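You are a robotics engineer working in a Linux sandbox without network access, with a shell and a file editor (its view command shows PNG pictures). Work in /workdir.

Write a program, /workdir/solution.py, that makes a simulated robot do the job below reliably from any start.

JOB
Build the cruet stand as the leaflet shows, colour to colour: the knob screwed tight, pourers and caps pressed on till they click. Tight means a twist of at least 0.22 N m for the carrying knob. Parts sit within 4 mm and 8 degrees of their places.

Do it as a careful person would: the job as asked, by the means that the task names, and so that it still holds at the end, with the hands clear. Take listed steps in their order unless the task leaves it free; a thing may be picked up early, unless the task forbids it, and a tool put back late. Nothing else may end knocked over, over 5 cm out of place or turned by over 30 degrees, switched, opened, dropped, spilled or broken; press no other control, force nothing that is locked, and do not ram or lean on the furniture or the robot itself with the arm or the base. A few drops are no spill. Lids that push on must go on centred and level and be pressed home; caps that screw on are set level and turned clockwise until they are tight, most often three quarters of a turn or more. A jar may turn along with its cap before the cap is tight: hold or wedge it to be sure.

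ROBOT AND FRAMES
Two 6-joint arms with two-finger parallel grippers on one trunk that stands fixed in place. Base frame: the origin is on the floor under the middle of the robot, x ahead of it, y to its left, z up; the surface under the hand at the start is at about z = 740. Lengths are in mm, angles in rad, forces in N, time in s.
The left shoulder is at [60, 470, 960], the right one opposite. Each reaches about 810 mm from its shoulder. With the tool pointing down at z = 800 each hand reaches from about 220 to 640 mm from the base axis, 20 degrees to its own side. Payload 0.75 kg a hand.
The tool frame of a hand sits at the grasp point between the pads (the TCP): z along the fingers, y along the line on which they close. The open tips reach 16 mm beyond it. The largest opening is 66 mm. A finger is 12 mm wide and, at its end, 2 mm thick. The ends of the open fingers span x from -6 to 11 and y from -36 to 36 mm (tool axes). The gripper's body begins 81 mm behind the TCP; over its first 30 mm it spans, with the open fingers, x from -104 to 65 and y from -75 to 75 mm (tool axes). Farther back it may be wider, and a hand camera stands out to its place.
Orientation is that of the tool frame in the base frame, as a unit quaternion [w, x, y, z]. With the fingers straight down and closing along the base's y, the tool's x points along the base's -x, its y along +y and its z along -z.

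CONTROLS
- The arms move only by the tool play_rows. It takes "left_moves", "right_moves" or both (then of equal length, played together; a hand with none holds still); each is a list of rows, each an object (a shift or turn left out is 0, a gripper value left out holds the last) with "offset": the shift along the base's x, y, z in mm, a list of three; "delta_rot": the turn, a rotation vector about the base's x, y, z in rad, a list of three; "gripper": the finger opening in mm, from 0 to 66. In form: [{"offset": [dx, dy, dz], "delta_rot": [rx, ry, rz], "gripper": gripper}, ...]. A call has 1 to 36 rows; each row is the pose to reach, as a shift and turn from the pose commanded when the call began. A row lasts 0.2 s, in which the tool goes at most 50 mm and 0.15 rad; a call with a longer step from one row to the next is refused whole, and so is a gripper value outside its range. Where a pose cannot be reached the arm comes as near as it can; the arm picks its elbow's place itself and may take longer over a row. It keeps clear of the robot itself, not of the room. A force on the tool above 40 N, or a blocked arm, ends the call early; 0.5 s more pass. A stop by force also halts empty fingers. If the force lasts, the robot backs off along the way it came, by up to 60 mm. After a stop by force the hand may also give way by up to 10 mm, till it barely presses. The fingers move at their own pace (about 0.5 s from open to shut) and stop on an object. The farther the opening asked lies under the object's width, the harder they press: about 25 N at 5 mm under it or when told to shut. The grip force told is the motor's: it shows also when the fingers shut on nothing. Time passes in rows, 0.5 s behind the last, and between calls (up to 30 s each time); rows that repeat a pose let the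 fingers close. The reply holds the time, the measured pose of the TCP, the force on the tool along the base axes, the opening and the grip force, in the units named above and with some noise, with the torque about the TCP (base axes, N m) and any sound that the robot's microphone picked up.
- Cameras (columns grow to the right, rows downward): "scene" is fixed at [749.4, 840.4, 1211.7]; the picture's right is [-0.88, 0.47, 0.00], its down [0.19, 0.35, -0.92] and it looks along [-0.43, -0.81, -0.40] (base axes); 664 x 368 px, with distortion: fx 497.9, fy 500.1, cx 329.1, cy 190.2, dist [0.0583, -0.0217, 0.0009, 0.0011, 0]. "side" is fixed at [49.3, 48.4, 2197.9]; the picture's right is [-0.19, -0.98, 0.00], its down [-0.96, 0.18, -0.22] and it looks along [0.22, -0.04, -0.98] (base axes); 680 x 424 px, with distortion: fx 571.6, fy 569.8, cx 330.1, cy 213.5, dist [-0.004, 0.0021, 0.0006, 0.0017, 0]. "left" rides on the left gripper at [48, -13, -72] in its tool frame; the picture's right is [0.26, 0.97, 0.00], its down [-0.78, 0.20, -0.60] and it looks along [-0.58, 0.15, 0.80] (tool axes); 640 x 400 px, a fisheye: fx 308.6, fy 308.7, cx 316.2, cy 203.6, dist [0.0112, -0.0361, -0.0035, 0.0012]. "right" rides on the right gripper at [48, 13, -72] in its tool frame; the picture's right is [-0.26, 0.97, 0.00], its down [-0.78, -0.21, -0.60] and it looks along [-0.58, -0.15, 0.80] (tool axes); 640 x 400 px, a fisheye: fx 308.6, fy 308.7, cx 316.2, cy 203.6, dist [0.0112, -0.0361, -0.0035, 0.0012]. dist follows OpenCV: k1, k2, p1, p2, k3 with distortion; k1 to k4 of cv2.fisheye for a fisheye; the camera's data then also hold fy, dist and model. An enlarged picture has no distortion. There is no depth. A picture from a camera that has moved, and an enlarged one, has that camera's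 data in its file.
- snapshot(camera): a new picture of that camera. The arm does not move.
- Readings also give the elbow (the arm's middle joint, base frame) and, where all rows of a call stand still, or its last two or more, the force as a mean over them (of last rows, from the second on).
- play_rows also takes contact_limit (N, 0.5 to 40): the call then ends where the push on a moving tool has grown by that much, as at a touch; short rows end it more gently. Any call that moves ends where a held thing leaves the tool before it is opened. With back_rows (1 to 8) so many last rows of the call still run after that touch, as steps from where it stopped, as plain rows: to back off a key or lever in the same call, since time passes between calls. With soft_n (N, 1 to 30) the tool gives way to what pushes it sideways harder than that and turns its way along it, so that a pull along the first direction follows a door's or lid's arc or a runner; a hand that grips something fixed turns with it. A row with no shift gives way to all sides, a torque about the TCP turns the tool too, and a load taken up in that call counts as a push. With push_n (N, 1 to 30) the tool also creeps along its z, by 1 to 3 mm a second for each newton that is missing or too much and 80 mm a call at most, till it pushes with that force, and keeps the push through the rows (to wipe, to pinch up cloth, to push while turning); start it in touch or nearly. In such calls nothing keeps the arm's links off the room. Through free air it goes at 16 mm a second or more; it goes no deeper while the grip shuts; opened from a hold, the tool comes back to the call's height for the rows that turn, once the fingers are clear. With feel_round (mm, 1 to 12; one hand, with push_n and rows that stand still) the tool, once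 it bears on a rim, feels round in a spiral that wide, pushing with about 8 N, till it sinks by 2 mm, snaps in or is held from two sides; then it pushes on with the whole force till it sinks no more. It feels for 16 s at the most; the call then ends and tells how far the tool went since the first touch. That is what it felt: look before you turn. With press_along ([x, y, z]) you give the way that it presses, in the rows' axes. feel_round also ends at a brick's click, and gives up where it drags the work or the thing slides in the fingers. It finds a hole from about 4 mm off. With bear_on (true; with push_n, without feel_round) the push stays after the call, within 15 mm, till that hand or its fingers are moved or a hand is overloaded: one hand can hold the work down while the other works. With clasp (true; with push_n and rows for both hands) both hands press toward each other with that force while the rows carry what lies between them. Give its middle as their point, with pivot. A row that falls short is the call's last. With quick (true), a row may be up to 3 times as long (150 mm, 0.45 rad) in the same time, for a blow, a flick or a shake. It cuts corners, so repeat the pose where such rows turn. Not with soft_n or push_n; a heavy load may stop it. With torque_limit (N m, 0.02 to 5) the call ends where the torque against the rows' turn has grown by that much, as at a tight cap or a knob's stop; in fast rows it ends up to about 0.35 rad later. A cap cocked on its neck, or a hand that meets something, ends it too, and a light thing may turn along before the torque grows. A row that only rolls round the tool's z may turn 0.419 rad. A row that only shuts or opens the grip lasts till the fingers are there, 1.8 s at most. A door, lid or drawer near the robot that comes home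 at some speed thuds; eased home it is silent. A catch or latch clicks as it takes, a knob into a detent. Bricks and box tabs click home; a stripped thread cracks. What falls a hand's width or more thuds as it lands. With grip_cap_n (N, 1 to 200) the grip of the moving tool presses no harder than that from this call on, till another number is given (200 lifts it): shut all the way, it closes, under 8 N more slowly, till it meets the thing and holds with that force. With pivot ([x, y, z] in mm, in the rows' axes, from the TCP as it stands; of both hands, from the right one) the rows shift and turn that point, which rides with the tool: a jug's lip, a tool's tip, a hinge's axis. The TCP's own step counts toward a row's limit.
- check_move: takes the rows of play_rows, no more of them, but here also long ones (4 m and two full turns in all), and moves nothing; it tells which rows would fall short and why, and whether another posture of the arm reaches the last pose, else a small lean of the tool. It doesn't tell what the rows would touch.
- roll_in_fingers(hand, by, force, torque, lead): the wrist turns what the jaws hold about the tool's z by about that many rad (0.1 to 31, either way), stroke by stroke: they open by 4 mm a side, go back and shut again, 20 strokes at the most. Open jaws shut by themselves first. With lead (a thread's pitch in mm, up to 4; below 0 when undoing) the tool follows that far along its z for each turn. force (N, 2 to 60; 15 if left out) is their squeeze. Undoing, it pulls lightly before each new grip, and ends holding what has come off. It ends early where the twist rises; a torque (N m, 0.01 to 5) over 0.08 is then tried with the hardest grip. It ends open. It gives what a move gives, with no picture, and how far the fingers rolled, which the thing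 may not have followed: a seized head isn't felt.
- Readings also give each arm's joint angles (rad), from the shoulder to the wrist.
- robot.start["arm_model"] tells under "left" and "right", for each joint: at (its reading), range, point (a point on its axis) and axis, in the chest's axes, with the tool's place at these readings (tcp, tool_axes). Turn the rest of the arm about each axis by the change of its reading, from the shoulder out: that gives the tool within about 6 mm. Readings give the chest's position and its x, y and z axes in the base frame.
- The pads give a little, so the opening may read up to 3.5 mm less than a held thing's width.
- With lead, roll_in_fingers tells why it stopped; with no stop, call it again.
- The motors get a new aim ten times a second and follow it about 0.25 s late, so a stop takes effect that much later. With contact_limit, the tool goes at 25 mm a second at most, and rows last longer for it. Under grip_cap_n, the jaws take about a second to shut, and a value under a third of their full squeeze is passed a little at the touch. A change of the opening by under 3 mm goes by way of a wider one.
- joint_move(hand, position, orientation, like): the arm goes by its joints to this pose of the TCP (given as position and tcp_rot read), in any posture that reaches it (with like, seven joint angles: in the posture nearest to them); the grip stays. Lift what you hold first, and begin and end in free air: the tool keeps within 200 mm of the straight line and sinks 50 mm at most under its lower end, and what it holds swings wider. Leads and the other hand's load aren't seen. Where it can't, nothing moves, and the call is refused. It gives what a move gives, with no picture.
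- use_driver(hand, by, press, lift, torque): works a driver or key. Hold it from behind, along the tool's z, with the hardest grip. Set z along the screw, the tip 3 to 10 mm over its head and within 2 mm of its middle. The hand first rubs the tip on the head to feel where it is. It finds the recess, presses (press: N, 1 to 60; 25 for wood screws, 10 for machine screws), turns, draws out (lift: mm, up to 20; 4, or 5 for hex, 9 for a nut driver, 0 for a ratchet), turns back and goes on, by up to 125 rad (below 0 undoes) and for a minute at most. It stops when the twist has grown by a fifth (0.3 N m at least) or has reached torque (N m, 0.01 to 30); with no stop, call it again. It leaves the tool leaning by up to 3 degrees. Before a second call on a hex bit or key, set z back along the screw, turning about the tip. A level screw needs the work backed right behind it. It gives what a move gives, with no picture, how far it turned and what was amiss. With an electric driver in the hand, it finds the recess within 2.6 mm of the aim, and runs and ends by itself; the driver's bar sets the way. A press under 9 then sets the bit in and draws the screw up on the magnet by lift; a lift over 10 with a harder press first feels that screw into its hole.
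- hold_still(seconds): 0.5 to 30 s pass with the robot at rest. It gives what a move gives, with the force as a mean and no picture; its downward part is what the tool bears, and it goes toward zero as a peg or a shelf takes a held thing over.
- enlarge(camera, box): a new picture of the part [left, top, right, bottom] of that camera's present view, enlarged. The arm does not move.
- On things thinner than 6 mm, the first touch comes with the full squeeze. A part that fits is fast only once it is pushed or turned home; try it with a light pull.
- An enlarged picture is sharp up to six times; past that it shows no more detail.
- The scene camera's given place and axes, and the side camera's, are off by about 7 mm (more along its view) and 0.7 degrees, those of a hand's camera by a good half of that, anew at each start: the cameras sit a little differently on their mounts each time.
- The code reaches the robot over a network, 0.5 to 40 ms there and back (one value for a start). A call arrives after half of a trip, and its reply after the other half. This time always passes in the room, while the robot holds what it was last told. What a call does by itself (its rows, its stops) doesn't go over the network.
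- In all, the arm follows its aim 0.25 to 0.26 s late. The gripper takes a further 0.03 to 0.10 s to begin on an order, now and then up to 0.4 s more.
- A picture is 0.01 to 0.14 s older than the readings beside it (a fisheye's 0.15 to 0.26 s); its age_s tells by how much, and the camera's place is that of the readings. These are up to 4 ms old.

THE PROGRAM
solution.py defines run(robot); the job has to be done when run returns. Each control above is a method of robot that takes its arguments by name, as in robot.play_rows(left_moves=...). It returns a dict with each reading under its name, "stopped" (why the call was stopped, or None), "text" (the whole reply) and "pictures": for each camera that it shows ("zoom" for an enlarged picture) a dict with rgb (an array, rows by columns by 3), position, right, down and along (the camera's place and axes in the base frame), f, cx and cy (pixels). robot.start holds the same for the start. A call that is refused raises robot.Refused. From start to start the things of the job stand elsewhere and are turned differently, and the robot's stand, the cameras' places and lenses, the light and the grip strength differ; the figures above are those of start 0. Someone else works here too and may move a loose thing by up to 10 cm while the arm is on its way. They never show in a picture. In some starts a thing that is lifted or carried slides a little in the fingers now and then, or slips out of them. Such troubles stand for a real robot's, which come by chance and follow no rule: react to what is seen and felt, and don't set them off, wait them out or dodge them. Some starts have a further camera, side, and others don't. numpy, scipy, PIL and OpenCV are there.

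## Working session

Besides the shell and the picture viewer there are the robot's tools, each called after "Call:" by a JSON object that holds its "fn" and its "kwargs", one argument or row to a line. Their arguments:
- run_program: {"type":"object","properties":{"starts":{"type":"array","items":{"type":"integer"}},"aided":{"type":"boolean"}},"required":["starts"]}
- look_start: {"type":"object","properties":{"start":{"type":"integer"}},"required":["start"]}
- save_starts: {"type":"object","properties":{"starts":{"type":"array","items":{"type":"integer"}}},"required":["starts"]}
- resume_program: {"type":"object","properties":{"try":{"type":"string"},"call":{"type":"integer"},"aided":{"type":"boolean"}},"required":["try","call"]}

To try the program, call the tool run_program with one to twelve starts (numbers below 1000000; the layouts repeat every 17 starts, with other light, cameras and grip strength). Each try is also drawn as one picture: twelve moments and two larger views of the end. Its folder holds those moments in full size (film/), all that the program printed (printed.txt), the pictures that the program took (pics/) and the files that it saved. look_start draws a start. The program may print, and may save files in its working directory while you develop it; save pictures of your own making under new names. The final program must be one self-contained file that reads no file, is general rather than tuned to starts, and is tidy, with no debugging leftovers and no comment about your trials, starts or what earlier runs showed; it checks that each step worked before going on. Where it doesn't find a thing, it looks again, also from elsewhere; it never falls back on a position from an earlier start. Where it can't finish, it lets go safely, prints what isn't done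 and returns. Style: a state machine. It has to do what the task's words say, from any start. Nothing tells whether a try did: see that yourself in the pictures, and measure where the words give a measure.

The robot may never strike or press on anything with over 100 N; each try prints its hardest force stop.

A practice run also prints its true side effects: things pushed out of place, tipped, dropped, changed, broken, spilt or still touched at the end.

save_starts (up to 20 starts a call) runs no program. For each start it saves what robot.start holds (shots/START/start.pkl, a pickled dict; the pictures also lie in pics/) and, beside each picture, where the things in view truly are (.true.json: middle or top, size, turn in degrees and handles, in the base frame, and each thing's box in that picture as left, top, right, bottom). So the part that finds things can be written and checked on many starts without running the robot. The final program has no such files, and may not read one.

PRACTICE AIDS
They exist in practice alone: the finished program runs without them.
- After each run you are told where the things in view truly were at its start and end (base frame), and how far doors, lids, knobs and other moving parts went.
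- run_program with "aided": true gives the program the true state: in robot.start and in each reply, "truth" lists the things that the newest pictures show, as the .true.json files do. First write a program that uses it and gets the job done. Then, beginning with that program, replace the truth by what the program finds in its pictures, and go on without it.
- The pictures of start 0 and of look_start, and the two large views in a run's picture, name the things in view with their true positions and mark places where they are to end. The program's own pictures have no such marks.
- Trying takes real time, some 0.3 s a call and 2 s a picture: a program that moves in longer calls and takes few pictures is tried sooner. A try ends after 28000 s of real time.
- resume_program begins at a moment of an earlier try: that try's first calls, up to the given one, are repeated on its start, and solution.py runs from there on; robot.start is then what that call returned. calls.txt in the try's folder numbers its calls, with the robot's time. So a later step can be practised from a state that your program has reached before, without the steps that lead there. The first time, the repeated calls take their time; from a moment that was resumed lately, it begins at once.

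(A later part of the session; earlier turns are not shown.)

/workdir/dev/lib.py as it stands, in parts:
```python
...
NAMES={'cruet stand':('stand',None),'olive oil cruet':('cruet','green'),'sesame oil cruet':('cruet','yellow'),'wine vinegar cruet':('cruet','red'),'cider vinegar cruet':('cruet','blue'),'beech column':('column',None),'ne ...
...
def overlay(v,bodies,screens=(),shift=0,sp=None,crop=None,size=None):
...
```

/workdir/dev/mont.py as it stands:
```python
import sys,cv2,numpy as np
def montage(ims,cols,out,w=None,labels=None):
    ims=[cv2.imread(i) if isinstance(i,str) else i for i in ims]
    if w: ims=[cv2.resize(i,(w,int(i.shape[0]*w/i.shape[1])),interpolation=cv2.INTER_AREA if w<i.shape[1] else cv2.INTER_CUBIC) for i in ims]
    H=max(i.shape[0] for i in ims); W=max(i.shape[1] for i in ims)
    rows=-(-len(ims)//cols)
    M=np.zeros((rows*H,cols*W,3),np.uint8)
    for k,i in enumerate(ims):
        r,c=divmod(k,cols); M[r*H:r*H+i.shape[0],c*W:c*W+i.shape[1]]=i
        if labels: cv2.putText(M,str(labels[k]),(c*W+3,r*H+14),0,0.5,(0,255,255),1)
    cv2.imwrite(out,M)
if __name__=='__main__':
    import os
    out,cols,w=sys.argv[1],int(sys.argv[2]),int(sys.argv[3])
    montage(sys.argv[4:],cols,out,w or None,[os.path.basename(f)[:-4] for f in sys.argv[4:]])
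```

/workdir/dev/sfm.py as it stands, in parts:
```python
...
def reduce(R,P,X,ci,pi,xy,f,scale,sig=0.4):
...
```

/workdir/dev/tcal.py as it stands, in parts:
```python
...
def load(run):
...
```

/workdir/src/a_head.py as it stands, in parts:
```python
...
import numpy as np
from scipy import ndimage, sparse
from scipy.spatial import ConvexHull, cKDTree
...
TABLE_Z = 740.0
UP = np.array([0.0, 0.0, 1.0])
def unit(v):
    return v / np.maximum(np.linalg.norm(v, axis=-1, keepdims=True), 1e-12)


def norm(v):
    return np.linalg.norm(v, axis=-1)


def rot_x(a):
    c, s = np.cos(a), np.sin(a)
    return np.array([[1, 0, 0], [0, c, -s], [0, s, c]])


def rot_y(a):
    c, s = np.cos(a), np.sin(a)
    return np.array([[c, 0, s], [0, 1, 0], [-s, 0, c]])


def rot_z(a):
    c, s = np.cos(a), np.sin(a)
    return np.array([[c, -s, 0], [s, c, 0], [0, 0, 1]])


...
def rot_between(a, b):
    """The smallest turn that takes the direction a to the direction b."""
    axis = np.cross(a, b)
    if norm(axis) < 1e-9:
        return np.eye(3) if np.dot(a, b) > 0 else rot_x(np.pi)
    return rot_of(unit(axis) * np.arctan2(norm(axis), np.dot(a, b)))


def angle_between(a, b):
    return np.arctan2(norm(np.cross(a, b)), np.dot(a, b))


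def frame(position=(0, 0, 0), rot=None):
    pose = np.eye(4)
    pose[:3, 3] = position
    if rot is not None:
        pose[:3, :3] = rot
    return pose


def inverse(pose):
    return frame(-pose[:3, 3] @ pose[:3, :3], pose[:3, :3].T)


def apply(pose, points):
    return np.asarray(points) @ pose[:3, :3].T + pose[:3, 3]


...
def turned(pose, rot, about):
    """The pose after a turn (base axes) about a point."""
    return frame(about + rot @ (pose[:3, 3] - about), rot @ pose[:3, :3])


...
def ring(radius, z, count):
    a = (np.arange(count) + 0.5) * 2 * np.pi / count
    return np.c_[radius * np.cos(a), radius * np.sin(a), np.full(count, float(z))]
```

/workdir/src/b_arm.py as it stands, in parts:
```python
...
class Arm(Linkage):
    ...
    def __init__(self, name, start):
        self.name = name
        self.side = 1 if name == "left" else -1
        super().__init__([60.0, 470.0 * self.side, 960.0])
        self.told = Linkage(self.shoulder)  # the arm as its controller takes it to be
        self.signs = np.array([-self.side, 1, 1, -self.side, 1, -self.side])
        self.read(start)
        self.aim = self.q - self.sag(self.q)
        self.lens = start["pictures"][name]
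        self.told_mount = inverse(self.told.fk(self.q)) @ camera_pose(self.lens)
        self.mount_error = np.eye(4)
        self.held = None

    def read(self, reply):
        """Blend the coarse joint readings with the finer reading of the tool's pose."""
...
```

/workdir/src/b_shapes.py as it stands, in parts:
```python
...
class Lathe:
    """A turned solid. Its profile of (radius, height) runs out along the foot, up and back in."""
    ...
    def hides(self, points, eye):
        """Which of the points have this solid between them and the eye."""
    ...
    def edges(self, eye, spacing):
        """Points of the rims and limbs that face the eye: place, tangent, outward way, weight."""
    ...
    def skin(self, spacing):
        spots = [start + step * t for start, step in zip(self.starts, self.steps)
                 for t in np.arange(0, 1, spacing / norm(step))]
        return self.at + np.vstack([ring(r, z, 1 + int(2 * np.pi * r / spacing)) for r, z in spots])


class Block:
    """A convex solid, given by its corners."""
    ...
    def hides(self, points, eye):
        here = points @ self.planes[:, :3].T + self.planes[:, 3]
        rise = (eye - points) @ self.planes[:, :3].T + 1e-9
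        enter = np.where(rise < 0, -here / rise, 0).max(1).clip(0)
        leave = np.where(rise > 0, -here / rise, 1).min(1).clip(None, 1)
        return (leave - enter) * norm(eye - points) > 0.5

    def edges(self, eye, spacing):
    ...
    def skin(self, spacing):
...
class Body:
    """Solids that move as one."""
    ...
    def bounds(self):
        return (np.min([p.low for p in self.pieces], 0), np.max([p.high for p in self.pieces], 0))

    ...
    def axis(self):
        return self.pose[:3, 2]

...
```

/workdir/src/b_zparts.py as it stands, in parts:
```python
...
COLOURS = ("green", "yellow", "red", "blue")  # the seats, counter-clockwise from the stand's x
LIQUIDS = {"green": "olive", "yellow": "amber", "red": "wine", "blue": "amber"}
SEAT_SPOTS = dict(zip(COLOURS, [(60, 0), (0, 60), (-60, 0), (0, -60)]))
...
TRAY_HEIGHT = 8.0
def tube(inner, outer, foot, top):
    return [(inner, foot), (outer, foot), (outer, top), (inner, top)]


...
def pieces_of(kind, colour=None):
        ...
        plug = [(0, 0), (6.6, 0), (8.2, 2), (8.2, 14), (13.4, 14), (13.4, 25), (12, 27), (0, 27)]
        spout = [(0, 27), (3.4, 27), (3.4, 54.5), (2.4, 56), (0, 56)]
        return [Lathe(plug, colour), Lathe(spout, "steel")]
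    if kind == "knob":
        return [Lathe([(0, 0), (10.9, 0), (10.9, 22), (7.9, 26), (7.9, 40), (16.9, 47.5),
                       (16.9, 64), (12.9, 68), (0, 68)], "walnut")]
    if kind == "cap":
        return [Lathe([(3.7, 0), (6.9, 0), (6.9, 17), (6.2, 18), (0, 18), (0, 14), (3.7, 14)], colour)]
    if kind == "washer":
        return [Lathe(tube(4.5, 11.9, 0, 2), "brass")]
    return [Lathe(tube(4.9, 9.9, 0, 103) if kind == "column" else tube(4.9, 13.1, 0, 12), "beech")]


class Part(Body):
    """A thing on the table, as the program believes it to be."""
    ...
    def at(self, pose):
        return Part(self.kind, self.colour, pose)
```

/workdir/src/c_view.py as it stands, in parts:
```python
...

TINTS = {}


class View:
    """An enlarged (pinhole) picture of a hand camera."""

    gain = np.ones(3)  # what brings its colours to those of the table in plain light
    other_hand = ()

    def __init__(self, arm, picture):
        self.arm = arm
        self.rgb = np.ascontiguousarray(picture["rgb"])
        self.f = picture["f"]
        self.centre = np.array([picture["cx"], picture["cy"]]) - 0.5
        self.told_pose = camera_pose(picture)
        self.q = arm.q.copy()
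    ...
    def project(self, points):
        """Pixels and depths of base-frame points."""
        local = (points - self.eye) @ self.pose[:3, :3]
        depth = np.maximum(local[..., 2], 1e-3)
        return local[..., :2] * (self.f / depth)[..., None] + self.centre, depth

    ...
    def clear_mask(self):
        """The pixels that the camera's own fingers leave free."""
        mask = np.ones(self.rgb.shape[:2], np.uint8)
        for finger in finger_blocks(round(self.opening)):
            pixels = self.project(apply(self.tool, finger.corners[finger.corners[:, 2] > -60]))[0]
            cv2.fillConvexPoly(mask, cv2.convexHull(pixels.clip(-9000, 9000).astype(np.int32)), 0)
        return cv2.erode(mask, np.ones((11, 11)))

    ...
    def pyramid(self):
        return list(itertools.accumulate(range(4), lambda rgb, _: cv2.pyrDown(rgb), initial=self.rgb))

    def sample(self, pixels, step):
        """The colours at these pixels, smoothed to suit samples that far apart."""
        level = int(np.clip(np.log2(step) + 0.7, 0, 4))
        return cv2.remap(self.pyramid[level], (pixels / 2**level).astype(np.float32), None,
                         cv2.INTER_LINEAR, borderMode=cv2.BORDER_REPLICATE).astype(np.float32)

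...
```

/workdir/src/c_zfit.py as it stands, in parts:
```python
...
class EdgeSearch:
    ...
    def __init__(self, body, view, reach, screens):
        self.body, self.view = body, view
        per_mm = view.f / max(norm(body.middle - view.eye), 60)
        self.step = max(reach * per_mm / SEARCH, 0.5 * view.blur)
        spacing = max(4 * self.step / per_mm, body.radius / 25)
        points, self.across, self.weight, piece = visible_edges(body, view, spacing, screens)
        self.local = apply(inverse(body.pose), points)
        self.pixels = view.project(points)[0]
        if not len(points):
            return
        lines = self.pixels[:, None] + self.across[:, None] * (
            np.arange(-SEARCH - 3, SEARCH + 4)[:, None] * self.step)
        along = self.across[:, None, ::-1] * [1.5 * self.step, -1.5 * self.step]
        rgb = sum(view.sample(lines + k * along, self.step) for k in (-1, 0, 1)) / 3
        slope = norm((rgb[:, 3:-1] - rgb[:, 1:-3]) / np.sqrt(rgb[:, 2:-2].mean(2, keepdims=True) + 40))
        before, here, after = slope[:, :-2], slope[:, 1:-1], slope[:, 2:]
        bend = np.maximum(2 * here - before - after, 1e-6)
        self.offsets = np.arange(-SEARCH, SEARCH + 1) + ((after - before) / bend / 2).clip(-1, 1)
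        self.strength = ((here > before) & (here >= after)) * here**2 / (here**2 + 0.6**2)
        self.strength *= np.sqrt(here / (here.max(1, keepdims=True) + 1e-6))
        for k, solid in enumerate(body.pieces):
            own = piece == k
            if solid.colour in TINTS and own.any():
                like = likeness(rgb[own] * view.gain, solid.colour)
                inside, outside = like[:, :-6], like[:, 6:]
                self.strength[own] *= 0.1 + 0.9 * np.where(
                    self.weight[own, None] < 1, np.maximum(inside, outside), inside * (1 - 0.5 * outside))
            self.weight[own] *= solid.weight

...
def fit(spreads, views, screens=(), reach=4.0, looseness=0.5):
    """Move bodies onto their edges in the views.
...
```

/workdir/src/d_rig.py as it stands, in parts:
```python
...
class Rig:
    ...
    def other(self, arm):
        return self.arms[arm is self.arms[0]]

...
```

View /workdir/dev/a.png

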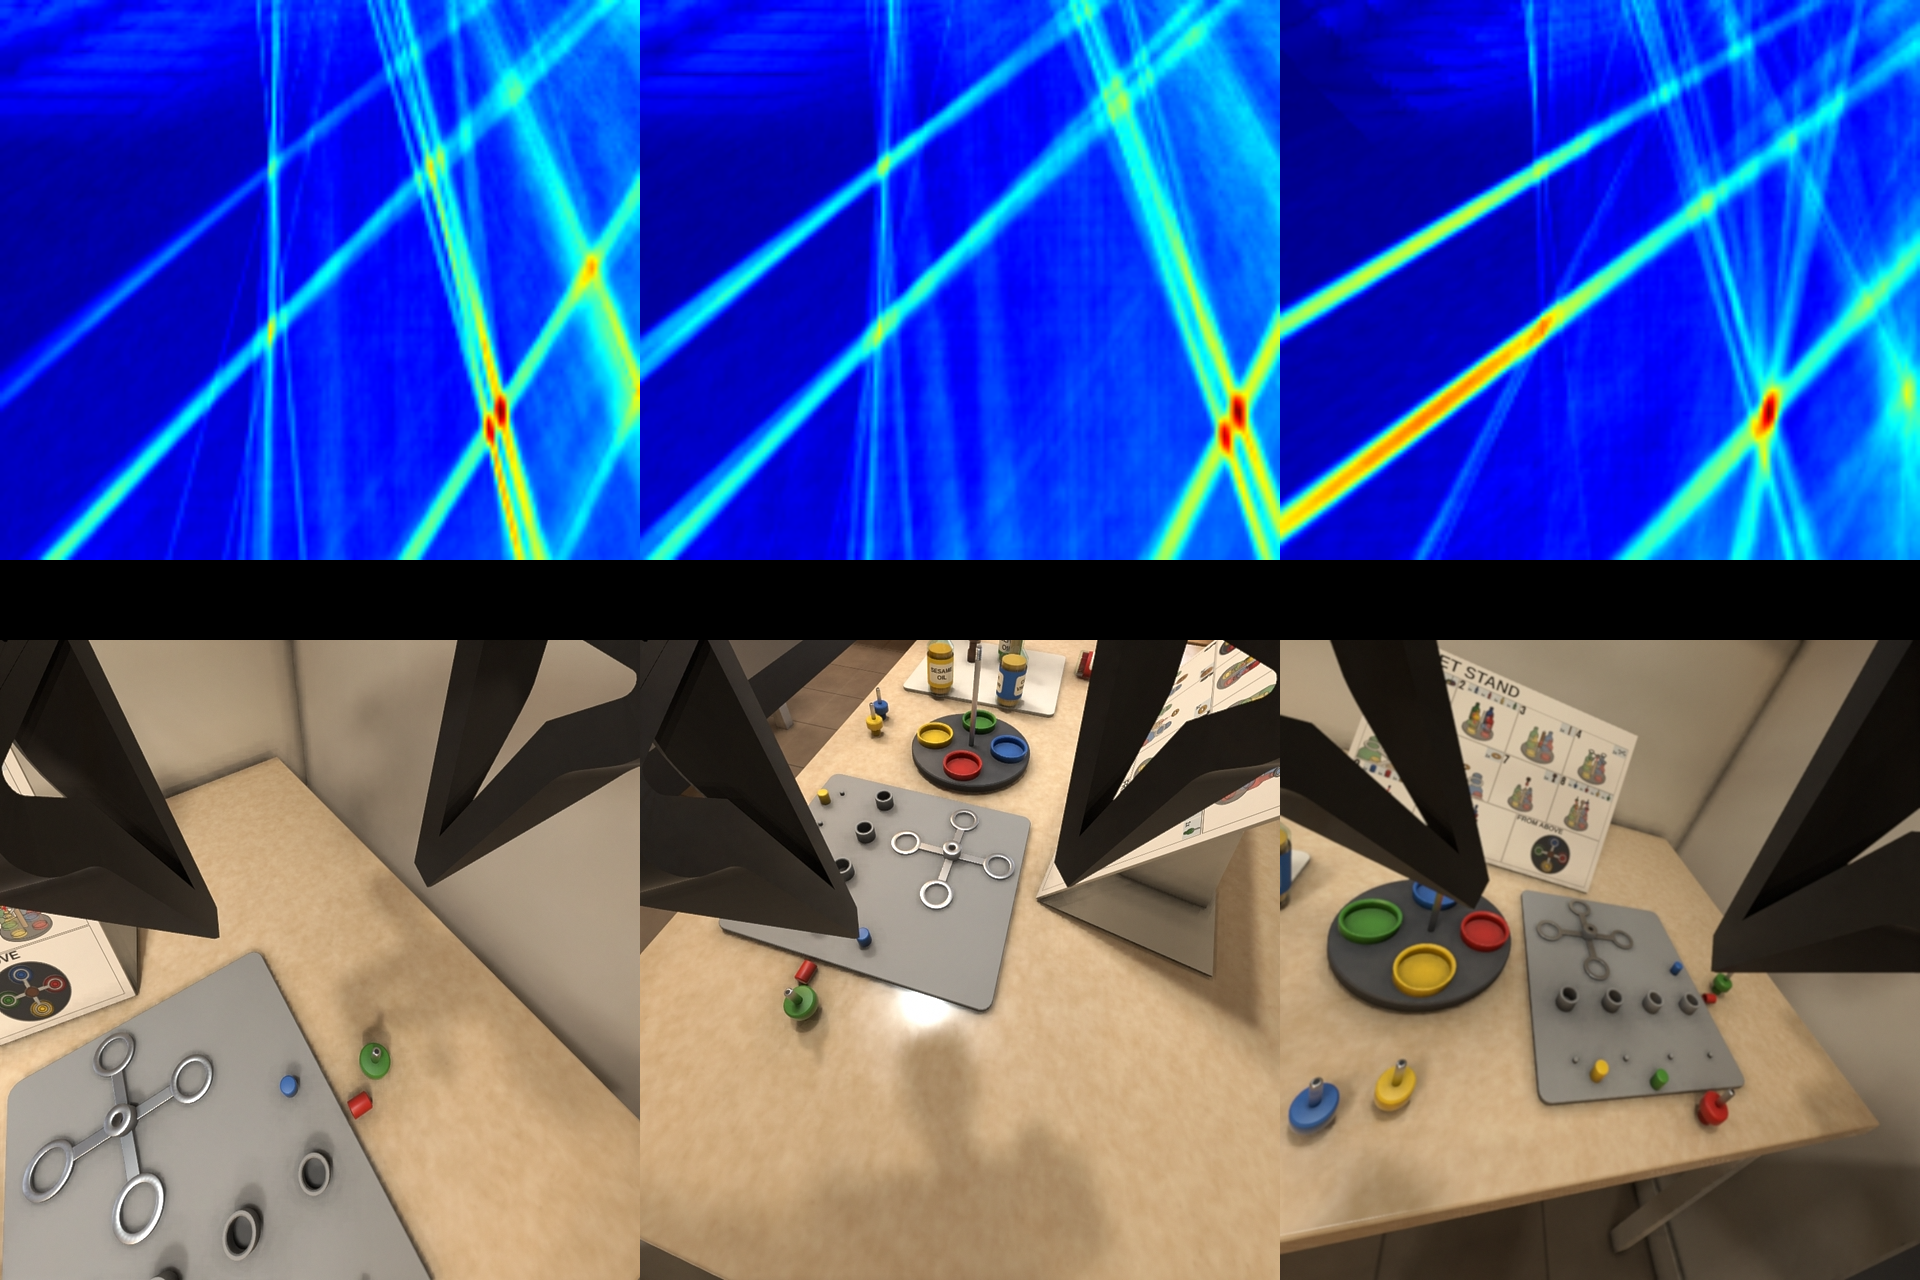

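```bash
cd /workdir; python - <<'E'
s=open('/workdir/src/c_view.py').read()
s=s.replace('''TINTS = {}
''','''TABLE_COLOUR = np.array([180.0, 152.0, 116.0])
# Ranges of log(red / green), log(green / blue) and log brightness.
TINTS = {"red": [(0.5, 9), (-0.2, 0.45), (0, 9)],
         "green": [(-9, -0.13), (0.25, 9), (0, 9)],
         "yellow": [(0.1, 0.36), (0.58, 9), (0, 9)],
         "blue": [(-9, -0.13), (-9, -0.15), (0, 9)],
         "olive": [(-0.13, 0.09), (0.45, 9), (0, 9)],
         "beech": [(0.23, 0.46), (0.27, 0.64), (4.3, 9)],
         "walnut": [(0.18, 0.48), (0.06, 0.43), (3.4, 4.8)],
         "slate": [(-0.13, 0.13), (-0.15, 0.2), (3.5, 4.7)]}


def likeness(rgb, *colours):
    """From 0 to 1, how much the pixels look like each of these colours."""
    red, green, blue = np.log(np.moveaxis(rgb, -1, 0) + 12, dtype=np.float32, order="C")
    traits = red - green, green - blue, np.maximum(np.maximum(red, green), blue)
    return [np.minimum.reduce([np.minimum(trait - low, high - trait) / soft + 0.5 for trait, (low, high), soft
                               in zip(traits, TINTS[colour], (0.08, 0.15, 0.3))]).clip(0, 1)
            for colour in colours]
''').replace('''    gain = np.ones(3)  # what brings its colours to those of the table in plain light
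''','')
open('/workdir/src/c_view.py','w').write(s)
s=open('/workdir/src/c_zfit.py').read()
s=s.replace("like = likeness(rgb[own] * view.gain, solid.colour)","like = likeness(rgb[own] * view.arm.gain, solid.colour)[0]")
open('/workdir/src/c_zfit.py','w').write(s)
s=open('/workdir/src/b_arm.py').read()
s=s.replace("        self.held = None\n","        self.gain = np.ones(3)  # the camera's white balance\n        self.held = None\n")
open('/workdir/src/b_arm.py','w').write(s)
s=open('/workdir/src/b_zparts.py').read()
s=s.replace('"yellow": "amber", "red": "wine", "blue": "amber"','"yellow": "yellow", "red": "red", "blue": "yellow"').replace('"brass")]','"yellow")]')
s=s.replace('''    if kind == "washer":''','''    if kind == "tray":
        cups = [Lathe(tube(0, 11, 8, 24), None, (-55, y), 0.3) for y in (-90, -30, 30, 90)]
        pegs = [Lathe(tube(0, 3.5, 8, 15), None, (-115, y), 0.3) for y in (-90, -30, 30, 90)]
        posts = [Lathe(tube(0, 3.5, 8, 18), None, (-105, y), 0.3) for y in (0, -70)]
        return [Block.box((-150, 150), (-130, 130), (0, TRAY_HEIGHT)),
                *(cups + pegs if colour == "grey" else posts)]
    if kind == "washer":''')
open('/workdir/src/b_zparts.py','w').write(s)
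E
cat > src/e_find.py <<'E'
# --------------------------------------------------------------------------- finding things

# The tilts, in degrees, at which a part can come to rest.
RESTING_TILTS = {"stand": [0], "cruet": [0, 90], "column": [0, 90], "knob": [0, 83, 180],
                 "pourer": [0, 55, 70, 90, 110], "collar": [0, 28, 90], "washer": [0], "cap": [0, 90]}
LOOSE, UPRIGHT = np.array([8, 8, 5, 0.2, 0.2, 0.2]), np.array([3, 3, 1, 0.002, 0.002, 0.05])


class Evidence:
    """What a set of wide views tells about the space over the table, on a grid."""

    CORNER = np.array([150.0, -740.0, TABLE_Z + 2])
    EXTENT = np.array([720, 1440, 100])
    CELL, FINE = 4.0, 2.0

    def __init__(self, views):
        self.views = views

    def flatten(self, view, image, z, cell):
        """The picture thrown onto a level plane; rows run along x, columns along y."""
        scale = len(image) / len(view.rgb)
        lens = np.r_[np.c_[np.eye(2) * view.f, view.centre] * scale, [UP]]
        plane = np.c_[[0, cell, 0], [cell, 0, 0], np.r_[self.CORNER[:2], z] - view.eye]
        return cv2.warpPerspective(image, lens @ view.pose[:3, :3].T @ plane,
                                   (self.EXTENT[1::-1] / cell).astype(int),
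                                   flags=cv2.INTER_LINEAR | cv2.WARP_INVERSE_MAP)

    def table_colour(self):
        rgb = np.vstack([self.flatten(v, v.rgb * v.clear_mask[..., None], TABLE_Z, 10)[17:50, 20:125]
                         for v in self.views]).reshape(-1, 3).astype(float)
        rgb = rgb[rgb[:, 0] > 70]
        warmth = rgb[:, 0] / (rgb[:, 2] + 1)
        low, high = np.percentile(warmth, [55, 92])
        return np.median(rgb[(warmth > low) & (warmth < high)], 0)

    @cached_property
    def votes(self):
        """For each colour and cell, the share of the views that see that colour there."""
        shape = (self.EXTENT / self.CELL).astype(int)
        total = np.zeros((shape[2], 3, *shape[:2], 3), np.float32)
        for view in self.views:
            rgb = view.pyramid[1] * view.arm.gain.astype(np.float32)
            layers = np.dstack(likeness(rgb, *TINTS) + [np.ones_like(rgb[..., 0])])
            layers = (layers * 255).astype(np.uint8) * view.clear_mask[::2, ::2, None]
            for k, image in enumerate(np.dsplit(layers, 3)):
                image = image.copy()
                for level, z in zip(total, self.CORNER[2] + self.CELL * np.arange(shape[2])):
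                    cv2.accumulate(self.flatten(view, image, z, self.CELL), level[k])
        total = total.transpose(1, 4, 2, 3, 0).reshape(9, *shape)
        return dict(zip(TINTS, total[:-1] / (total[-1] + 100)))

    def strokes(self, z):
        """The edges that the views agree on at a height; a complex number holds twice their angle."""
        total, count = 0, 1
        for view in self.views:
            grey = np.log(view.rgb.mean(2, dtype=np.float32) + 15)
            flat = self.flatten(view, grey, z, self.FINE)
            seen = cv2.erode(self.flatten(view, view.clear_mask, z, self.FINE), np.ones((5, 5)))
            slope = (cv2.Sobel(flat, -1, 0, 1) + 1j * cv2.Sobel(flat, -1, 1, 0)) ** 2
            total, count = total + seen * slope / (abs(slope) + 0.1), count + seen
        return total / count

    def flat_places(self, part, z, yaws):
        """For each fine cell, the best match of the part's outline from above, and its yaw."""
        points, tangents = [np.vstack(rows) for rows in list(zip(
            *[piece.edges(1e5 * UP, self.FINE) for piece in part.pieces if piece.weight == 1]))[:2]]
        spectrum, scores = fft.fft2(self.strokes(z)), []
        for yaw in yaws:
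            stencil = np.zeros_like(spectrum)
            cells = np.round(-points @ rot_z(yaw).T / self.FINE).astype(int)
            np.add.at(stencil, (cells[:, 0], cells[:, 1]),
                      -((tangents[:, 0] - 1j * tangents[:, 1]) * np.exp(-1j * yaw)) ** 2)
            scores.append(fft.ifft2(spectrum * fft.fft2(stencil)).real / len(points))
        return np.max(scores, 0), yaws[np.argmax(scores, 0)]

    def flat_poses(self, part, foot_z, top, yaws, count, apart):
        scores, best_yaw = self.flat_places(part, foot_z + top, yaws)
        for _ in range(count):
            cell = np.unravel_index(scores.argmax(), scores.shape)
            yield scores[cell], frame(np.r_[self.CORNER[:2] + np.multiply(cell, self.FINE), foot_z],
                                      rot_z(best_yaw[cell]))
            cv2.circle(scores, (int(cell[1]), int(cell[0])), int(apart / self.FINE), -1, -1)

    def table_edges(self):
        """The x of the table's near edge and the y of its right edge."""
        strokes = self.strokes(TABLE_Z).real
        near = ndimage.maximum_filter1d(strokes[15:100, 100:620], 5, 0).sum(1).argmax() + 15
        right = ndimage.maximum_filter1d(-strokes[80:, :115], 3, 1).sum(0).argmax()
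        return self.CORNER[:2] + np.array([near, right]) * self.FINE

    def vote(self, colour, points):
        cells = ((points - self.CORNER) / self.CELL + 0.5).astype(np.int32)
        volume = self.votes[colour]
        return volume.take(np.ravel_multi_index(np.moveaxis(cells, -1, 0), volume.shape, "clip"))

    def colour_score(self, part, rot, feet):
        """How well the part's colours fill it, and no more than it, with its foot at these places."""
        inside, outside = [], []
        for colour, core, halo in colour_probes(part.kind, part.colour):
            inside.append(self.vote(colour, feet[:, None] + core @ rot.T).mean(1))
            outside.append(self.vote(colour, feet[:, None] + halo @ rot.T).mean(1))
        return np.prod(inside, 0) ** (1 / len(inside)) - 0.7 * np.mean(outside, 0)

    def coloured_poses(self, part, ground, count):
        """The likeliest resting poses of a part; ground(places) is the height that bears it."""
        colour, core, _ = colour_probes(part.kind, part.colour)[-1]
        width = max(1, round(np.ptp(core[:, 0]) / self.CELL / 2))
        peaks = ndimage.uniform_filter(self.votes[colour], (width, width, 1)).max(2)
        spots = self.CORNER + self.CELL * np.c_[np.argwhere(peaks >= 0), np.zeros(peaks.size)]
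        spots = spots[np.argsort(-peaks.ravel())[:4000]]
        spots[:, 2] = ground(spots)
        spots = spots[np.isfinite(spots[:, 2])][:400]
        found = []
        for tilt in np.radians(RESTING_TILTS[part.kind]):
            turns = 48 if part.kind == "stand" else 16 if 0 < tilt < 3 else 1
            for rot in [rot_z(k * 2 * np.pi / turns) @ rot_y(tilt) for k in range(turns)]:
                feet = spots - np.r_[(rot @ core.mean(0))[:2], (part.skin @ rot[2]).min()]
                scores = self.colour_score(part, rot, feet) + 0.04 * (tilt == 0)
                found += [(scores[k], frame(feet[k], rot), spots[k]) for k in np.argsort(-scores)[:120]]
        found.sort(key=lambda entry: -entry[0])
        chosen = []
        for score, pose, spot in found:
            twins = [other for _, other, at in chosen if norm(at - spot) < part.radius]
            if len(twins) < 2 and all(other[:3, 2] @ pose[:3, 2] < 0.7 for other in twins):
                chosen.append((score, pose, spot))
            if len(chosen) == count or score < found[0][0] - 0.25:
                break
        return [entry[:2] for entry in chosen]

    def explain(self, part):
        """Take a found part's colours out of the votes."""
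        reach = np.array([-1, 1])[:, None] * (part.radius + 10)
        low, high = np.clip((part.middle + reach - self.CORNER) / self.CELL, 0, self.EXTENT / self.CELL)
        cells = np.mgrid[tuple(map(slice, low.astype(int), high.astype(int)))].reshape(3, -1)
        local = apply(inverse(part.pose), self.CORNER + cells.T * self.CELL)
        for piece in part.pieces:
            distance = piece.distance(local)
            for colour, volume in self.votes.items():
                volume[tuple(cells[:, distance < (5 if colour == piece.colour else 0)])] = 0


@lru_cache(maxsize=None)
def colour_probes(kind, colour):
    """For each coloured piece of a part: its colour, points in it and points round the part."""
    part, probes = Part(kind, colour), []
    rng = np.random.default_rng(0)
    for piece in part.pieces:
        if piece.colour in TINTS:
            points = rng.uniform(piece.low - 10, piece.high + 10, (20000, 3))
            clear = np.min([other.distance(points) for other in part.pieces], 0)
            probes.append((piece.colour, points[piece.distance(points) < 0.1][:60],
                           points[(clear > 5) & (clear < 10)][:60]))
    return probes


def best_views(views, part, screens, count):
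    """The views that show the part best, from different sides."""
    probes = apply(part.pose, part.skin[:: 1 + len(part.skin) // 20])
    worth = []
    for view in views:
        pixels = view.project(probes)[0].astype(np.float32)
        seen = cv2.remap(view.clear_mask, pixels[None], None, cv2.INTER_NEAREST)[0] > 0
        for screen in screens:
            if seen.any():
                seen &= ~screen.hides(probes, view.eye)
        worth.append(seen.mean() ** 2 * view.f / norm(part.middle - view.eye))
    worth, chosen = np.array(worth), []
    sights = unit(np.array([view.eye for view in views]) - part.middle)
    while len(chosen) < count and worth.max() > 0.05:
        chosen.append(views[worth.argmax()])
        worth *= np.minimum(1, norm(sights - sights[worth.argmax()]) / 0.7)
    return chosen


def settle(part, views, screens, reach):
    """Fit a resting part to the views; one that is nearly upright is taken to be so."""
    fit({part: UPRIGHT * 2 if part.kind in ("stand", "tray") else LOOSE}, views, screens, reach, 0.3)
    if angle_between(part.axis, UP) < 0.9 / part.radius:
        part.pose = turned(part.pose, rot_between(part.axis, UP), part.middle)
        fit({part: UPRIGHT}, views, screens, 0, 0.3)


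def mouth_evidence(cap, views):
    """Above 0 where the cap's hole shows at its foot, below 0 where it shows at its other end."""
    evidence = 0.0
    for view, (z, sign) in itertools.product(views, ((0, 1), (cap.height, -1))):
        points = apply(cap.pose, np.vstack([ring(2.2, z, 12), ring(5.2, z, 12)]))
        facing = -sign * cap.axis @ unit(view.eye - cap.middle)
        pixels = view.project(points)[0]
        if facing > 0.3 and pixels.min() > 0 and pixels.max() < len(view.rgb):
            rgb = view.sample(pixels[None], 1)[0] * view.arm.gain
            if likeness(rgb[12:], cap.colour)[0].mean() > 0.7:
                middle, rim = np.log(rgb.max(1) + 12).reshape(2, -1)
                hollow = abs(np.median(rim) - middle).mean()
                evidence += sign * facing * np.clip(hollow - 0.08, -0.08, 0.08)
    return evidence


def leaflet_from(points):
    """The leaflet's easel, from the points that were matched on its face."""
    points = points[(points[:, 0] > 550) & (points[:, 0] < 950) & (abs(points[:, 2] - 890) < 135)]
    best = []
    for yaw in np.arange(-0.7, 0.7, 0.01):
        local = (points - TABLE_Z * UP) @ rot_z(yaw)
        foot = local[:, 0] - local[:, 2] * np.tan(np.radians(30))
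        near = abs(foot - foot[:, None]) < 3
        members = near[near.sum(1).argmax()]
        if members.sum() > len(best):
            best = local[members]
            middle = np.percentile(best[:, 1], [2, 98]).mean()
            pose = frame(rot_z(yaw) @ [foot[members].mean(), middle, TABLE_Z], rot_z(yaw))
    half = max(215, 425 - np.ptp(np.percentile(best[:, 1], [2, 98])) / 2)
    return Body([Block([(x, y, z) for x, z in ((-3, 0), (160, 275), (190, 0)) for y in (-half, half)])], pose)


E
cat > src/f_scene.py <<'E'
class Scene:
    """Everything on the table, as last seen."""

    def __init__(self, views, points):
        evidence = Evidence(views)
        self.near_edge, self.right_edge = evidence.table_edges()
        self.leaflet = leaflet_from(points)
        self.fixtures = [self.leaflet, *[Body([Block.box(*sides)], frame()) for sides in (
            [(self.near_edge, 1000), (-900, 900), (600, TABLE_Z)],  # the table
            [(-300, 190), (-900, 900), (600, 836)],  # the robot's own deck
            [(-300, 1000), (-1000, self.right_edge - 15), (600, 1600)])]]  # the wall
        self.stand = Part("stand")
        self.parts = [self.stand, *[Part("cruet", colour) for colour in COLOURS[::-1]],
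                      Part("column"), Part("knob"), *[Part("pourer", colour) for colour in COLOURS],
                      Part("guard"), Part("collar"), Part("washer"),
                      *[Part("cap", colour) for colour in COLOURS]]
        self.trays = []
        self.find_trays(evidence)
        self.find(self.parts, evidence)

    def part(self, kind, colour=None):
        return next(p for p in self.parts if (p.kind, p.colour) == (kind, colour))

    def others(self, *parts):
        return [p for p in self.parts if p.pose is not None and p not in parts]

    def ground(self, places):
        """The height of the table or tray under each place; infinite off the table."""
        heights = np.full(len(places), TABLE_Z)
        for tray in self.trays:
            local = apply(inverse(tray.pose), places)
            heights[(abs(local[:, :2]) < tray.bounds[1][:2]).all(1)] += TRAY_HEIGHT
        off = (places[:, 0] < self.near_edge) | (abs(places[:, 1] - self.right_edge - 595) > 595)
        off |= self.leaflet.pieces[0].distance(apply(inverse(self.leaflet.pose), places) * [1, 1, 0] + UP) < 0
        return np.where(off, np.inf, heights)

    def find_trays(self, evidence):
        trays = []
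        for _, pose in evidence.flat_poses(Part("tray"), TABLE_Z, TRAY_HEIGHT, np.arange(-0.4, 0.41, 0.02), 2, 270):
            shade = np.median([view.sample(view.project(apply(pose, ring(60, 8, 12)))[0][None], 2) * view.arm.gain
                               for view in best_views(evidence.views, Part("tray", None, pose), [], 4)])
            trays.append((shade, pose))
        trays.sort(key=lambda entry: entry[0])
        self.trays = [Part("tray", colour, pose) for colour, (_, pose) in zip(("grey", "white"), trays)]
        for tray in self.trays:
            settle(tray, best_views(evidence.views, tray, [], 6), [], 5)

    def find(self, parts, evidence):
        """Search the whole table for these parts. One that isn't found is left without a pose."""
        for part in parts:
            part.pose = None
        for known in self.others():
            evidence.explain(known)
        for part in parts:
            if part.kind == "guard":
                poses = [found for z in (TABLE_Z, TABLE_Z + TRAY_HEIGHT) for found in
                         evidence.flat_poses(part, z, 3, np.arange(0, np.pi / 2, 0.035), 1, 0)]
            else:
                poses = [found for lift in ((0, 8) if part.kind == "washer" else (0,)) for found in
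                         evidence.coloured_poses(part, lambda places: self.ground(places) + lift, 4)]
            best = 0.15
            part.dbg = []  # DEV
            for score, pose in poses:
                trial = part.at(pose)
                views = best_views(evidence.views, trial, self.others(part), 7)
                settle(trial, views, self.others(part), 9)
                if part.kind != "guard":
                    score = evidence.colour_score(part, trial.pose[:3, :3], trial.foot[None])[0]
                if part.kind == "cap" and mouth_evidence(trial, evidence.views) < 0:
                    trial.pose = trial.pose @ frame(trial.height * UP, rot_x(np.pi))
                merit = trial.match * np.sqrt(max(score, 0))
                part.dbg.append((round(float(score), 2), round(float(trial.match), 2), trial.middle.round(), round(float(trial.axis[2]), 2)))  # DEV
                if merit > best:
                    best, part.pose, part.match = merit, trial.pose, trial.match
            if part.pose is not None:
                evidence.explain(part)


E
sed -i 's/^from scipy import ndimage, sparse/from scipy import fft, ndimage, sparse/' src/a_head.py
cd dev; cat > t9.py <<'E'
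from lib import *
out=pickle.load(open('cols.pkl','rb'))
for s in map(int,sys.argv[1:]):
    arms,V,T,X=pickle.load(open(f'sv/{s}.pkl','rb')); t=time.time(); W=out[s][0]
    for a in arms: a.gain=TABLE_COLOUR/Evidence([v for v in V if v.arm is a]).table_colour()
    S=Scene(V,X); msg=f'{s} {time.time()-t:.0f}s gain {arms[0].gain*np.nanmedian(out[s][3][:14],0)/TABLE_COLOUR} edges {S.near_edge} {S.right_edge} leaf {S.leaflet.bounds[1][1]:.0f} trays {[round(float(p.match),2) for p in S.trays]} minmatch {min((round(float(p.match),2),str(p)) for p in S.others())}'
    for n,k in NAMES.items():
        p=S.part(*k)
        if p.pose is None: msg+=f'\n   MISSING {p} {p.dbg}'; continue
        if n not in T:
            if p.axis[2]<.99: msg+=f'\n   ({p} {p.middle} {p.axis} {p.match:.2f} {mouth_evidence(p,V):.2f})'
            continue
        e=p.middle-apply(W,T[n]['centre']); tl=np.degrees(angle_between(p.axis,UP))
        if norm(e)>2 or abs(tl-T[n]['tilt'])>3: msg+=f'\n   {p} {e} tilt {tl:.0f}/{T[n]["tilt"]} {p.dbg}'
    print(msg,flush=True); pickle.dump(S,open(f'sv/scene{s}.pkl','wb'))
E
export OMP_NUM_THREADS=1 OPENBLAS_NUM_THREADS=1; seq 170 186 | xargs -n 9 -P 2 python t9.py
```

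```text
170 21s gain [0.96 0.96 0.96] edges 216.0 -572.0 leaf 243 trays [0.8, 0.78] minmatch (0.64, 'blue cruet')
179 23s gain [0.95 0.94 0.93] edges 274.0 -568.0 leaf 246 trays [0.82, 0.8] minmatch (0.64, 'blue cruet')
   collar [-0.33  0.45  0.97] tilt 6/0 [(0.63, 0.74, array([300., 112., 747.]), 0.99), (0.57, 0.78, array([300., 112., 746.]), 1.0)]
   yellow pourer [-0.04  0.5   2.07] tilt 0/0 [(0.76, 0.84, array([ 336., -127.,  778.]), 1.0), (0.67, 0.54, array([ 325., -122.,  762.]), -0.32)]
   blue pourer [ 0.01 -0.13  2.18] tilt 0/0 [(0.55, 0.74, array([351.,  59., 770.]), 1.0), (0.51, 0.5, array([357.,  65., 759.]), -0.29), (0.32, 0.36, array([ 544., -353.,  755.]), -0.01), (0.29, 0.38, array([ 529., -358.,  755.]), 0.17)]
171 22s gain [0.96 0.95 0.95] edges 270.0 -566.0 leaf 236 trays [0.82, 0.78] minmatch (0.64, 'blue cruet')
180 21s gain [0.96 0.97 0.97] edges 316.0 -616.0 leaf 242 trays [0.82, 0.82] minmatch (0.62, 'blue cruet')
   yellow pourer [-0.11  0.58  1.96] tilt 0/0 [(0.71, 0.82, array([ 458., -344.,  778.]), 1.0), (0.71, 0.54, array([ 468., -343.,  763.]), -0.4)]
   (blue cap [ 455.49 -443.52  748.65] [ 0. -0. -1.] 0.74 0.00)
181 20s gain [0.99 0.98 0.98] edges 214.0 -614.0 leaf 245 trays [0.81, 0.81] minmatch (0.61, 'blue cruet')
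   green pourer [-0.13 -0.44  2.04] tilt 0/0 [(0.67, 0.78, array([ 247., -218.,  770.]), 1.0), (0.64, 0.52, array([ 253., -227.,  756.]), -0.37)]
   blue pourer [-0.12 -0.42  2.09] tilt 0/0 [(0.59, 0.74, array([ 247., -168.,  770.]), 1.0), (0.58, 0.43, array([ 236., -168.,  756.]), -0.35)]
172 20s gain [0.98 0.99 1.  ] edges 268.0 -670.0 leaf 234 trays [0.81, 0.8] minmatch (0.38, 'green cruet')
   green cruet [  1.43 -15.01  -1.33] tilt 92/90 [(0.19, 0.31, array([376., 362., 802.]), 1.0), (0.23, 0.38, array([373., 390., 762.]), -0.04)]
   red cruet [ -6.93 -16.61  -1.57] tilt 93/90 [(0.28, 0.42, array([698., 295., 762.]), -0.05), (0.18, 0.34, array([453.,   8., 797.]), 1.0), (0.27, 0.38, array([706., 317., 759.]), -0.17), (0.18, 0.35, array([455., -15., 766.]), 0.08)]
182 19s gain [0.99 1.   1.  ] edges 266.0 -666.0 leaf 240 trays [0.77, 0.74] minmatch (0.62, 'red cruet')
   yellow pourer [-0.17  0.07  2.39] tilt 0/0 [(0.65, 0.79, array([ 429., -395.,  778.]), 1.0), (0.61, 0.54, array([ 434., -401.,  766.]), -0.45)]
   red pourer [-0.04 -0.21  1.99] tilt 0/0 [(0.63, 0.84, array([ 300., -423.,  770.]), 1.0), (0.58, 0.59, array([ 305., -429.,  757.]), -0.51)]
173 20s gain [0.98 0.98 0.98] edges 220.0 -614.0 leaf 231 trays [0.77, 0.79] minmatch (0.49, 'blue pourer')
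   blue pourer [0.09 5.26 4.69] tilt 4/55 [(0.55, 0.49, array([ 309., -447.,  765.]), 1.0), (0.51, 0.39, array([ 299., -440.,  750.]), -0.32)]
183 20s gain [0.97 0.96 0.95] edges 266.0 -566.0 leaf 255 trays [0.8, 0.81] minmatch (0.65, 'green cruet')
   (blue cap [595.93 -82.58 748.72] [ 0. -0. -1.] 0.74 0.21)
174 21s gain [1.01 1.01 1.02] edges 212.0 -616.0 leaf 233 trays [0.77, 0.8] minmatch (0.61, 'green cap')
   MISSING blue cruet [(0.12, 0.26, array([510., 417., 802.]), 1.0), (0.13, 0.26, array([492., 440., 768.]), -0.02), (-0.0, 0.16, array([ 471., -437.,  807.]), 1.0), (-0.02, 0.23, array([439., -23., 801.]), 1.0)]
   yellow pourer [-0.1   0.13  2.02] tilt 0/0 [(0.71, 0.8, array([270.,  43., 770.]), 1.0), (0.66, 0.52, array([279.,  39., 756.]), -0.35)]
   green cap [ 0.76 -0.34  0.19] tilt 80/90 [(0.53, 0.56, array([ 256., -208.,  744.]), -0.91), (0.56, 0.61, array([ 255., -210.,  747.]), 0.17)]
184 21s gain [1.05 1.06 1.08] edges 272.0 -664.0 leaf 242 trays [0.78, 0.77] minmatch (0.3, 'yellow cruet')
   yellow cruet [  83.56 -541.91   40.25] tilt 4/90 [(0.26, 0.3, array([ 454., -128.,  803.]), 1.0), (0.2, 0.26, array([367., 353., 805.]), 1.0), (0.24, 0.29, array([372., 381., 767.]), -0.03), (0.12, 0.32, array([ 446., -147.,  759.]), 0.06)]
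175 20s gain [0.95 0.95 0.95] edges 268.0 -626.0 leaf 247 trays [0.79, 0.78] minmatch (0.57, 'blue cap')
   (blue cap [ 310.98 -202.53  744.1 ] [-0.36 -0.51 -0.78] 0.57 0.19)
176 21s gain [0.94 0.93 0.92] edges 270.0 -574.0 leaf 232 trays [0.8, 0.78] minmatch (0.58, 'yellow pourer')
   yellow pourer [-3.03 -4.95  6.  ] tilt 9/68 [(0.64, 0.52, array([373., -82., 752.]), -0.14), (0.66, 0.58, array([366., -67., 763.]), 0.99)]
185 22s gain [0.98 0.98 0.97] edges 270.0 -568.0 leaf 234 trays [0.79, 0.77] minmatch (0.36, 'red cruet')
   red cruet [-12.7    1.59  -2.31] tilt 89/90 [(0.23, 0.33, array([510., -53., 803.]), 1.0), (0.31, 0.28, array([674., 341., 760.]), 0.16), (0.32, 0.36, array([697., 362., 762.]), 0.02), (0.16, 0.34, array([492., -61., 761.]), 0.0)]
   collar [-0.14 -0.2  -0.05] tilt 8/0 [(0.63, 0.75, array([408., 422., 754.]), 0.99), (0.47, 0.56, array([408., 424., 753.]), -0.23), (0.31, 0.57, array([271., 634., 743.]), 0.85), (0.34, 0.67, array([293., 633., 744.]), 0.83)]
   red pourer [-0.08  0.06  2.03] tilt 0/0 [(0.72, 0.83, array([ 304., -284.,  770.]), 1.0), (0.68, 0.46, array([ 293., -291.,  757.]), -0.19)]
   (red cap [ 444.81 -378.8   747.24] [-0.08 -1.   -0.03] 0.77 0.17)
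177 20s gain [0.77 0.72 0.59] edges 218.0 -630.0 leaf 237 trays [0.8, 0.82] minmatch (0.29, 'yellow cruet')
   MISSING green cruet [(0.18, 0.27, array([391., 400., 804.]), 1.0), (0.17, 0.36, array([397., 431., 765.]), 0.03), (0.08, 0.23, array([376., 480., 767.]), 0.03)]
   yellow cruet [ 14.99 -40.13  -4.11] tilt 90/90 [(0.23, 0.29, array([400., -34., 802.]), 1.0), (0.28, 0.29, array([336., 406., 760.]), 0.01), (0.27, 0.26, array([332., 413., 768.]), -0.0), (0.16, 0.19, array([ 405., -473.,  805.]), 1.0)]
   green pourer [-0.25  0.33  1.98] tilt 0/0 [(0.62, 0.78, array([265., -81., 770.]), 1.0), (0.56, 0.44, array([253., -78., 755.]), -0.26)]
   green cap [-0.5   1.12 -0.8 ] tilt 87/90 [(0.49, 0.62, array([ 266., -436.,  746.]), -0.88), (0.43, 0.78, array([ 266., -435.,  746.]), 0.06)]
186 20s gain [1.   1.   1.01] edges 220.0 -622.0 leaf 239 trays [0.79, 0.76] minmatch (0.59, 'blue cruet')
   (blue cap [ 260.58 -425.12  748.94] [0.23 0.04 0.97] 0.70 0.09)
178 19s gain [0.96 0.95 0.95] edges 272.0 -620.0 leaf 234 trays [0.81, 0.81] minmatch (0.67, 'blue cruet')
   yellow pourer [-0.02 -0.46  2.18] tilt 0/0 [(0.7, 0.83, array([ 484., -425.,  770.]), 1.0), (0.65, 0.58, array([ 491., -428.,  756.]), -0.52), (0.34, 0.35, array([ 437., -445.,  748.]), 0.02)]
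   green cap [-0.16 -0.54  0.22] tilt 87/90 [(0.63, 0.58, array([ 394., -139.,  746.]), 0.98), (0.6, 0.76, array([ 395., -138.,  747.]), 0.06)]
```

```bash
cd /workdir/dev; cat > t10.py <<'E'
from lib import *
ims=[]
for a in sys.argv[1:]:
    s,k,c=a.split(','); arms,V,T,X=pickle.load(open(f'sv/{s}.pkl','rb')); S=pickle.load(open(f'sv/scene{s}.pkl','rb')); p=S.part(k,c or None)
    for v in best_views(V,p,S.others(p),3): ims.append(overlay(v,[p],S.others(p),crop=(p.middle,p.radius*1.1),size=300))
montage(ims,6,'a.png')
E
python t10.py 178,pourer,yellow 182,pourer,red 172,cruet,green 185,cruet,red 183,cap,blue 175,cap,blue 180,cap,blue 173,pourer,blue 174,cap,green 185,collar,; python -m cProfile -s tottime t9.py 171 | head -22
```

```text
171 28s gain [0.96 0.95 0.95] edges 270.0 -566.0 leaf 236 trays [0.82, 0.78] minmatch (0.64, 'blue cruet')
         9985185 function calls (9968786 primitive calls) in 28.623 seconds

   Ordered by: internal time

   ncalls  tottime  percall  cumtime  percall filename:lineno(function)
   307764    3.535    0.000    3.535    0.000 {method 'reduce' of 'numpy.ufunc' objects}
     2352    2.219    0.001    2.219    0.001 {warpPerspective}
    83586    1.564    0.000    2.166    0.000 _index_tricks_impl.py:344(__getitem__)
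     4558    1.065    0.000    1.851    0.000 lib_2496.py:248(hides)
     3646    1.045    0.000    2.876    0.001 lib_2496.py:264(edges)
     1675    0.858    0.001   12.219    0.007 lib_2496.py:725(__init__)
    10044    0.798    0.000    1.721    0.000 lib_2496.py:754(match)
      265    0.790    0.003    0.791    0.003 {built-in method scipy.fft._pocketfft.pypocketfft.c2c}
    38352    0.785    0.000    2.598    0.000 numeric.py:1556(cross)
     1694    0.774    0.000    0.974    0.001 lib_2496.py:972(vote)
   238487    0.667    0.000    1.048    0.000 numeric.py:1420(normalize_axis_tuple)
    22891    0.659    0.000    6.027    0.000 lib_2496.py:387(hides)
   127856    0.655    0.000    1.440    0.000 _linalg.py:2623(norm)
        4    0.631    0.158    2.646    0.661 lib_2496.py:933(strokes)
      567    0.572    0.001    1.652    0.003 lib_2496.py:977(colour_score)
       80    0.546    0.007   16.230    0.203 lib_2496.py:768(fit)
```

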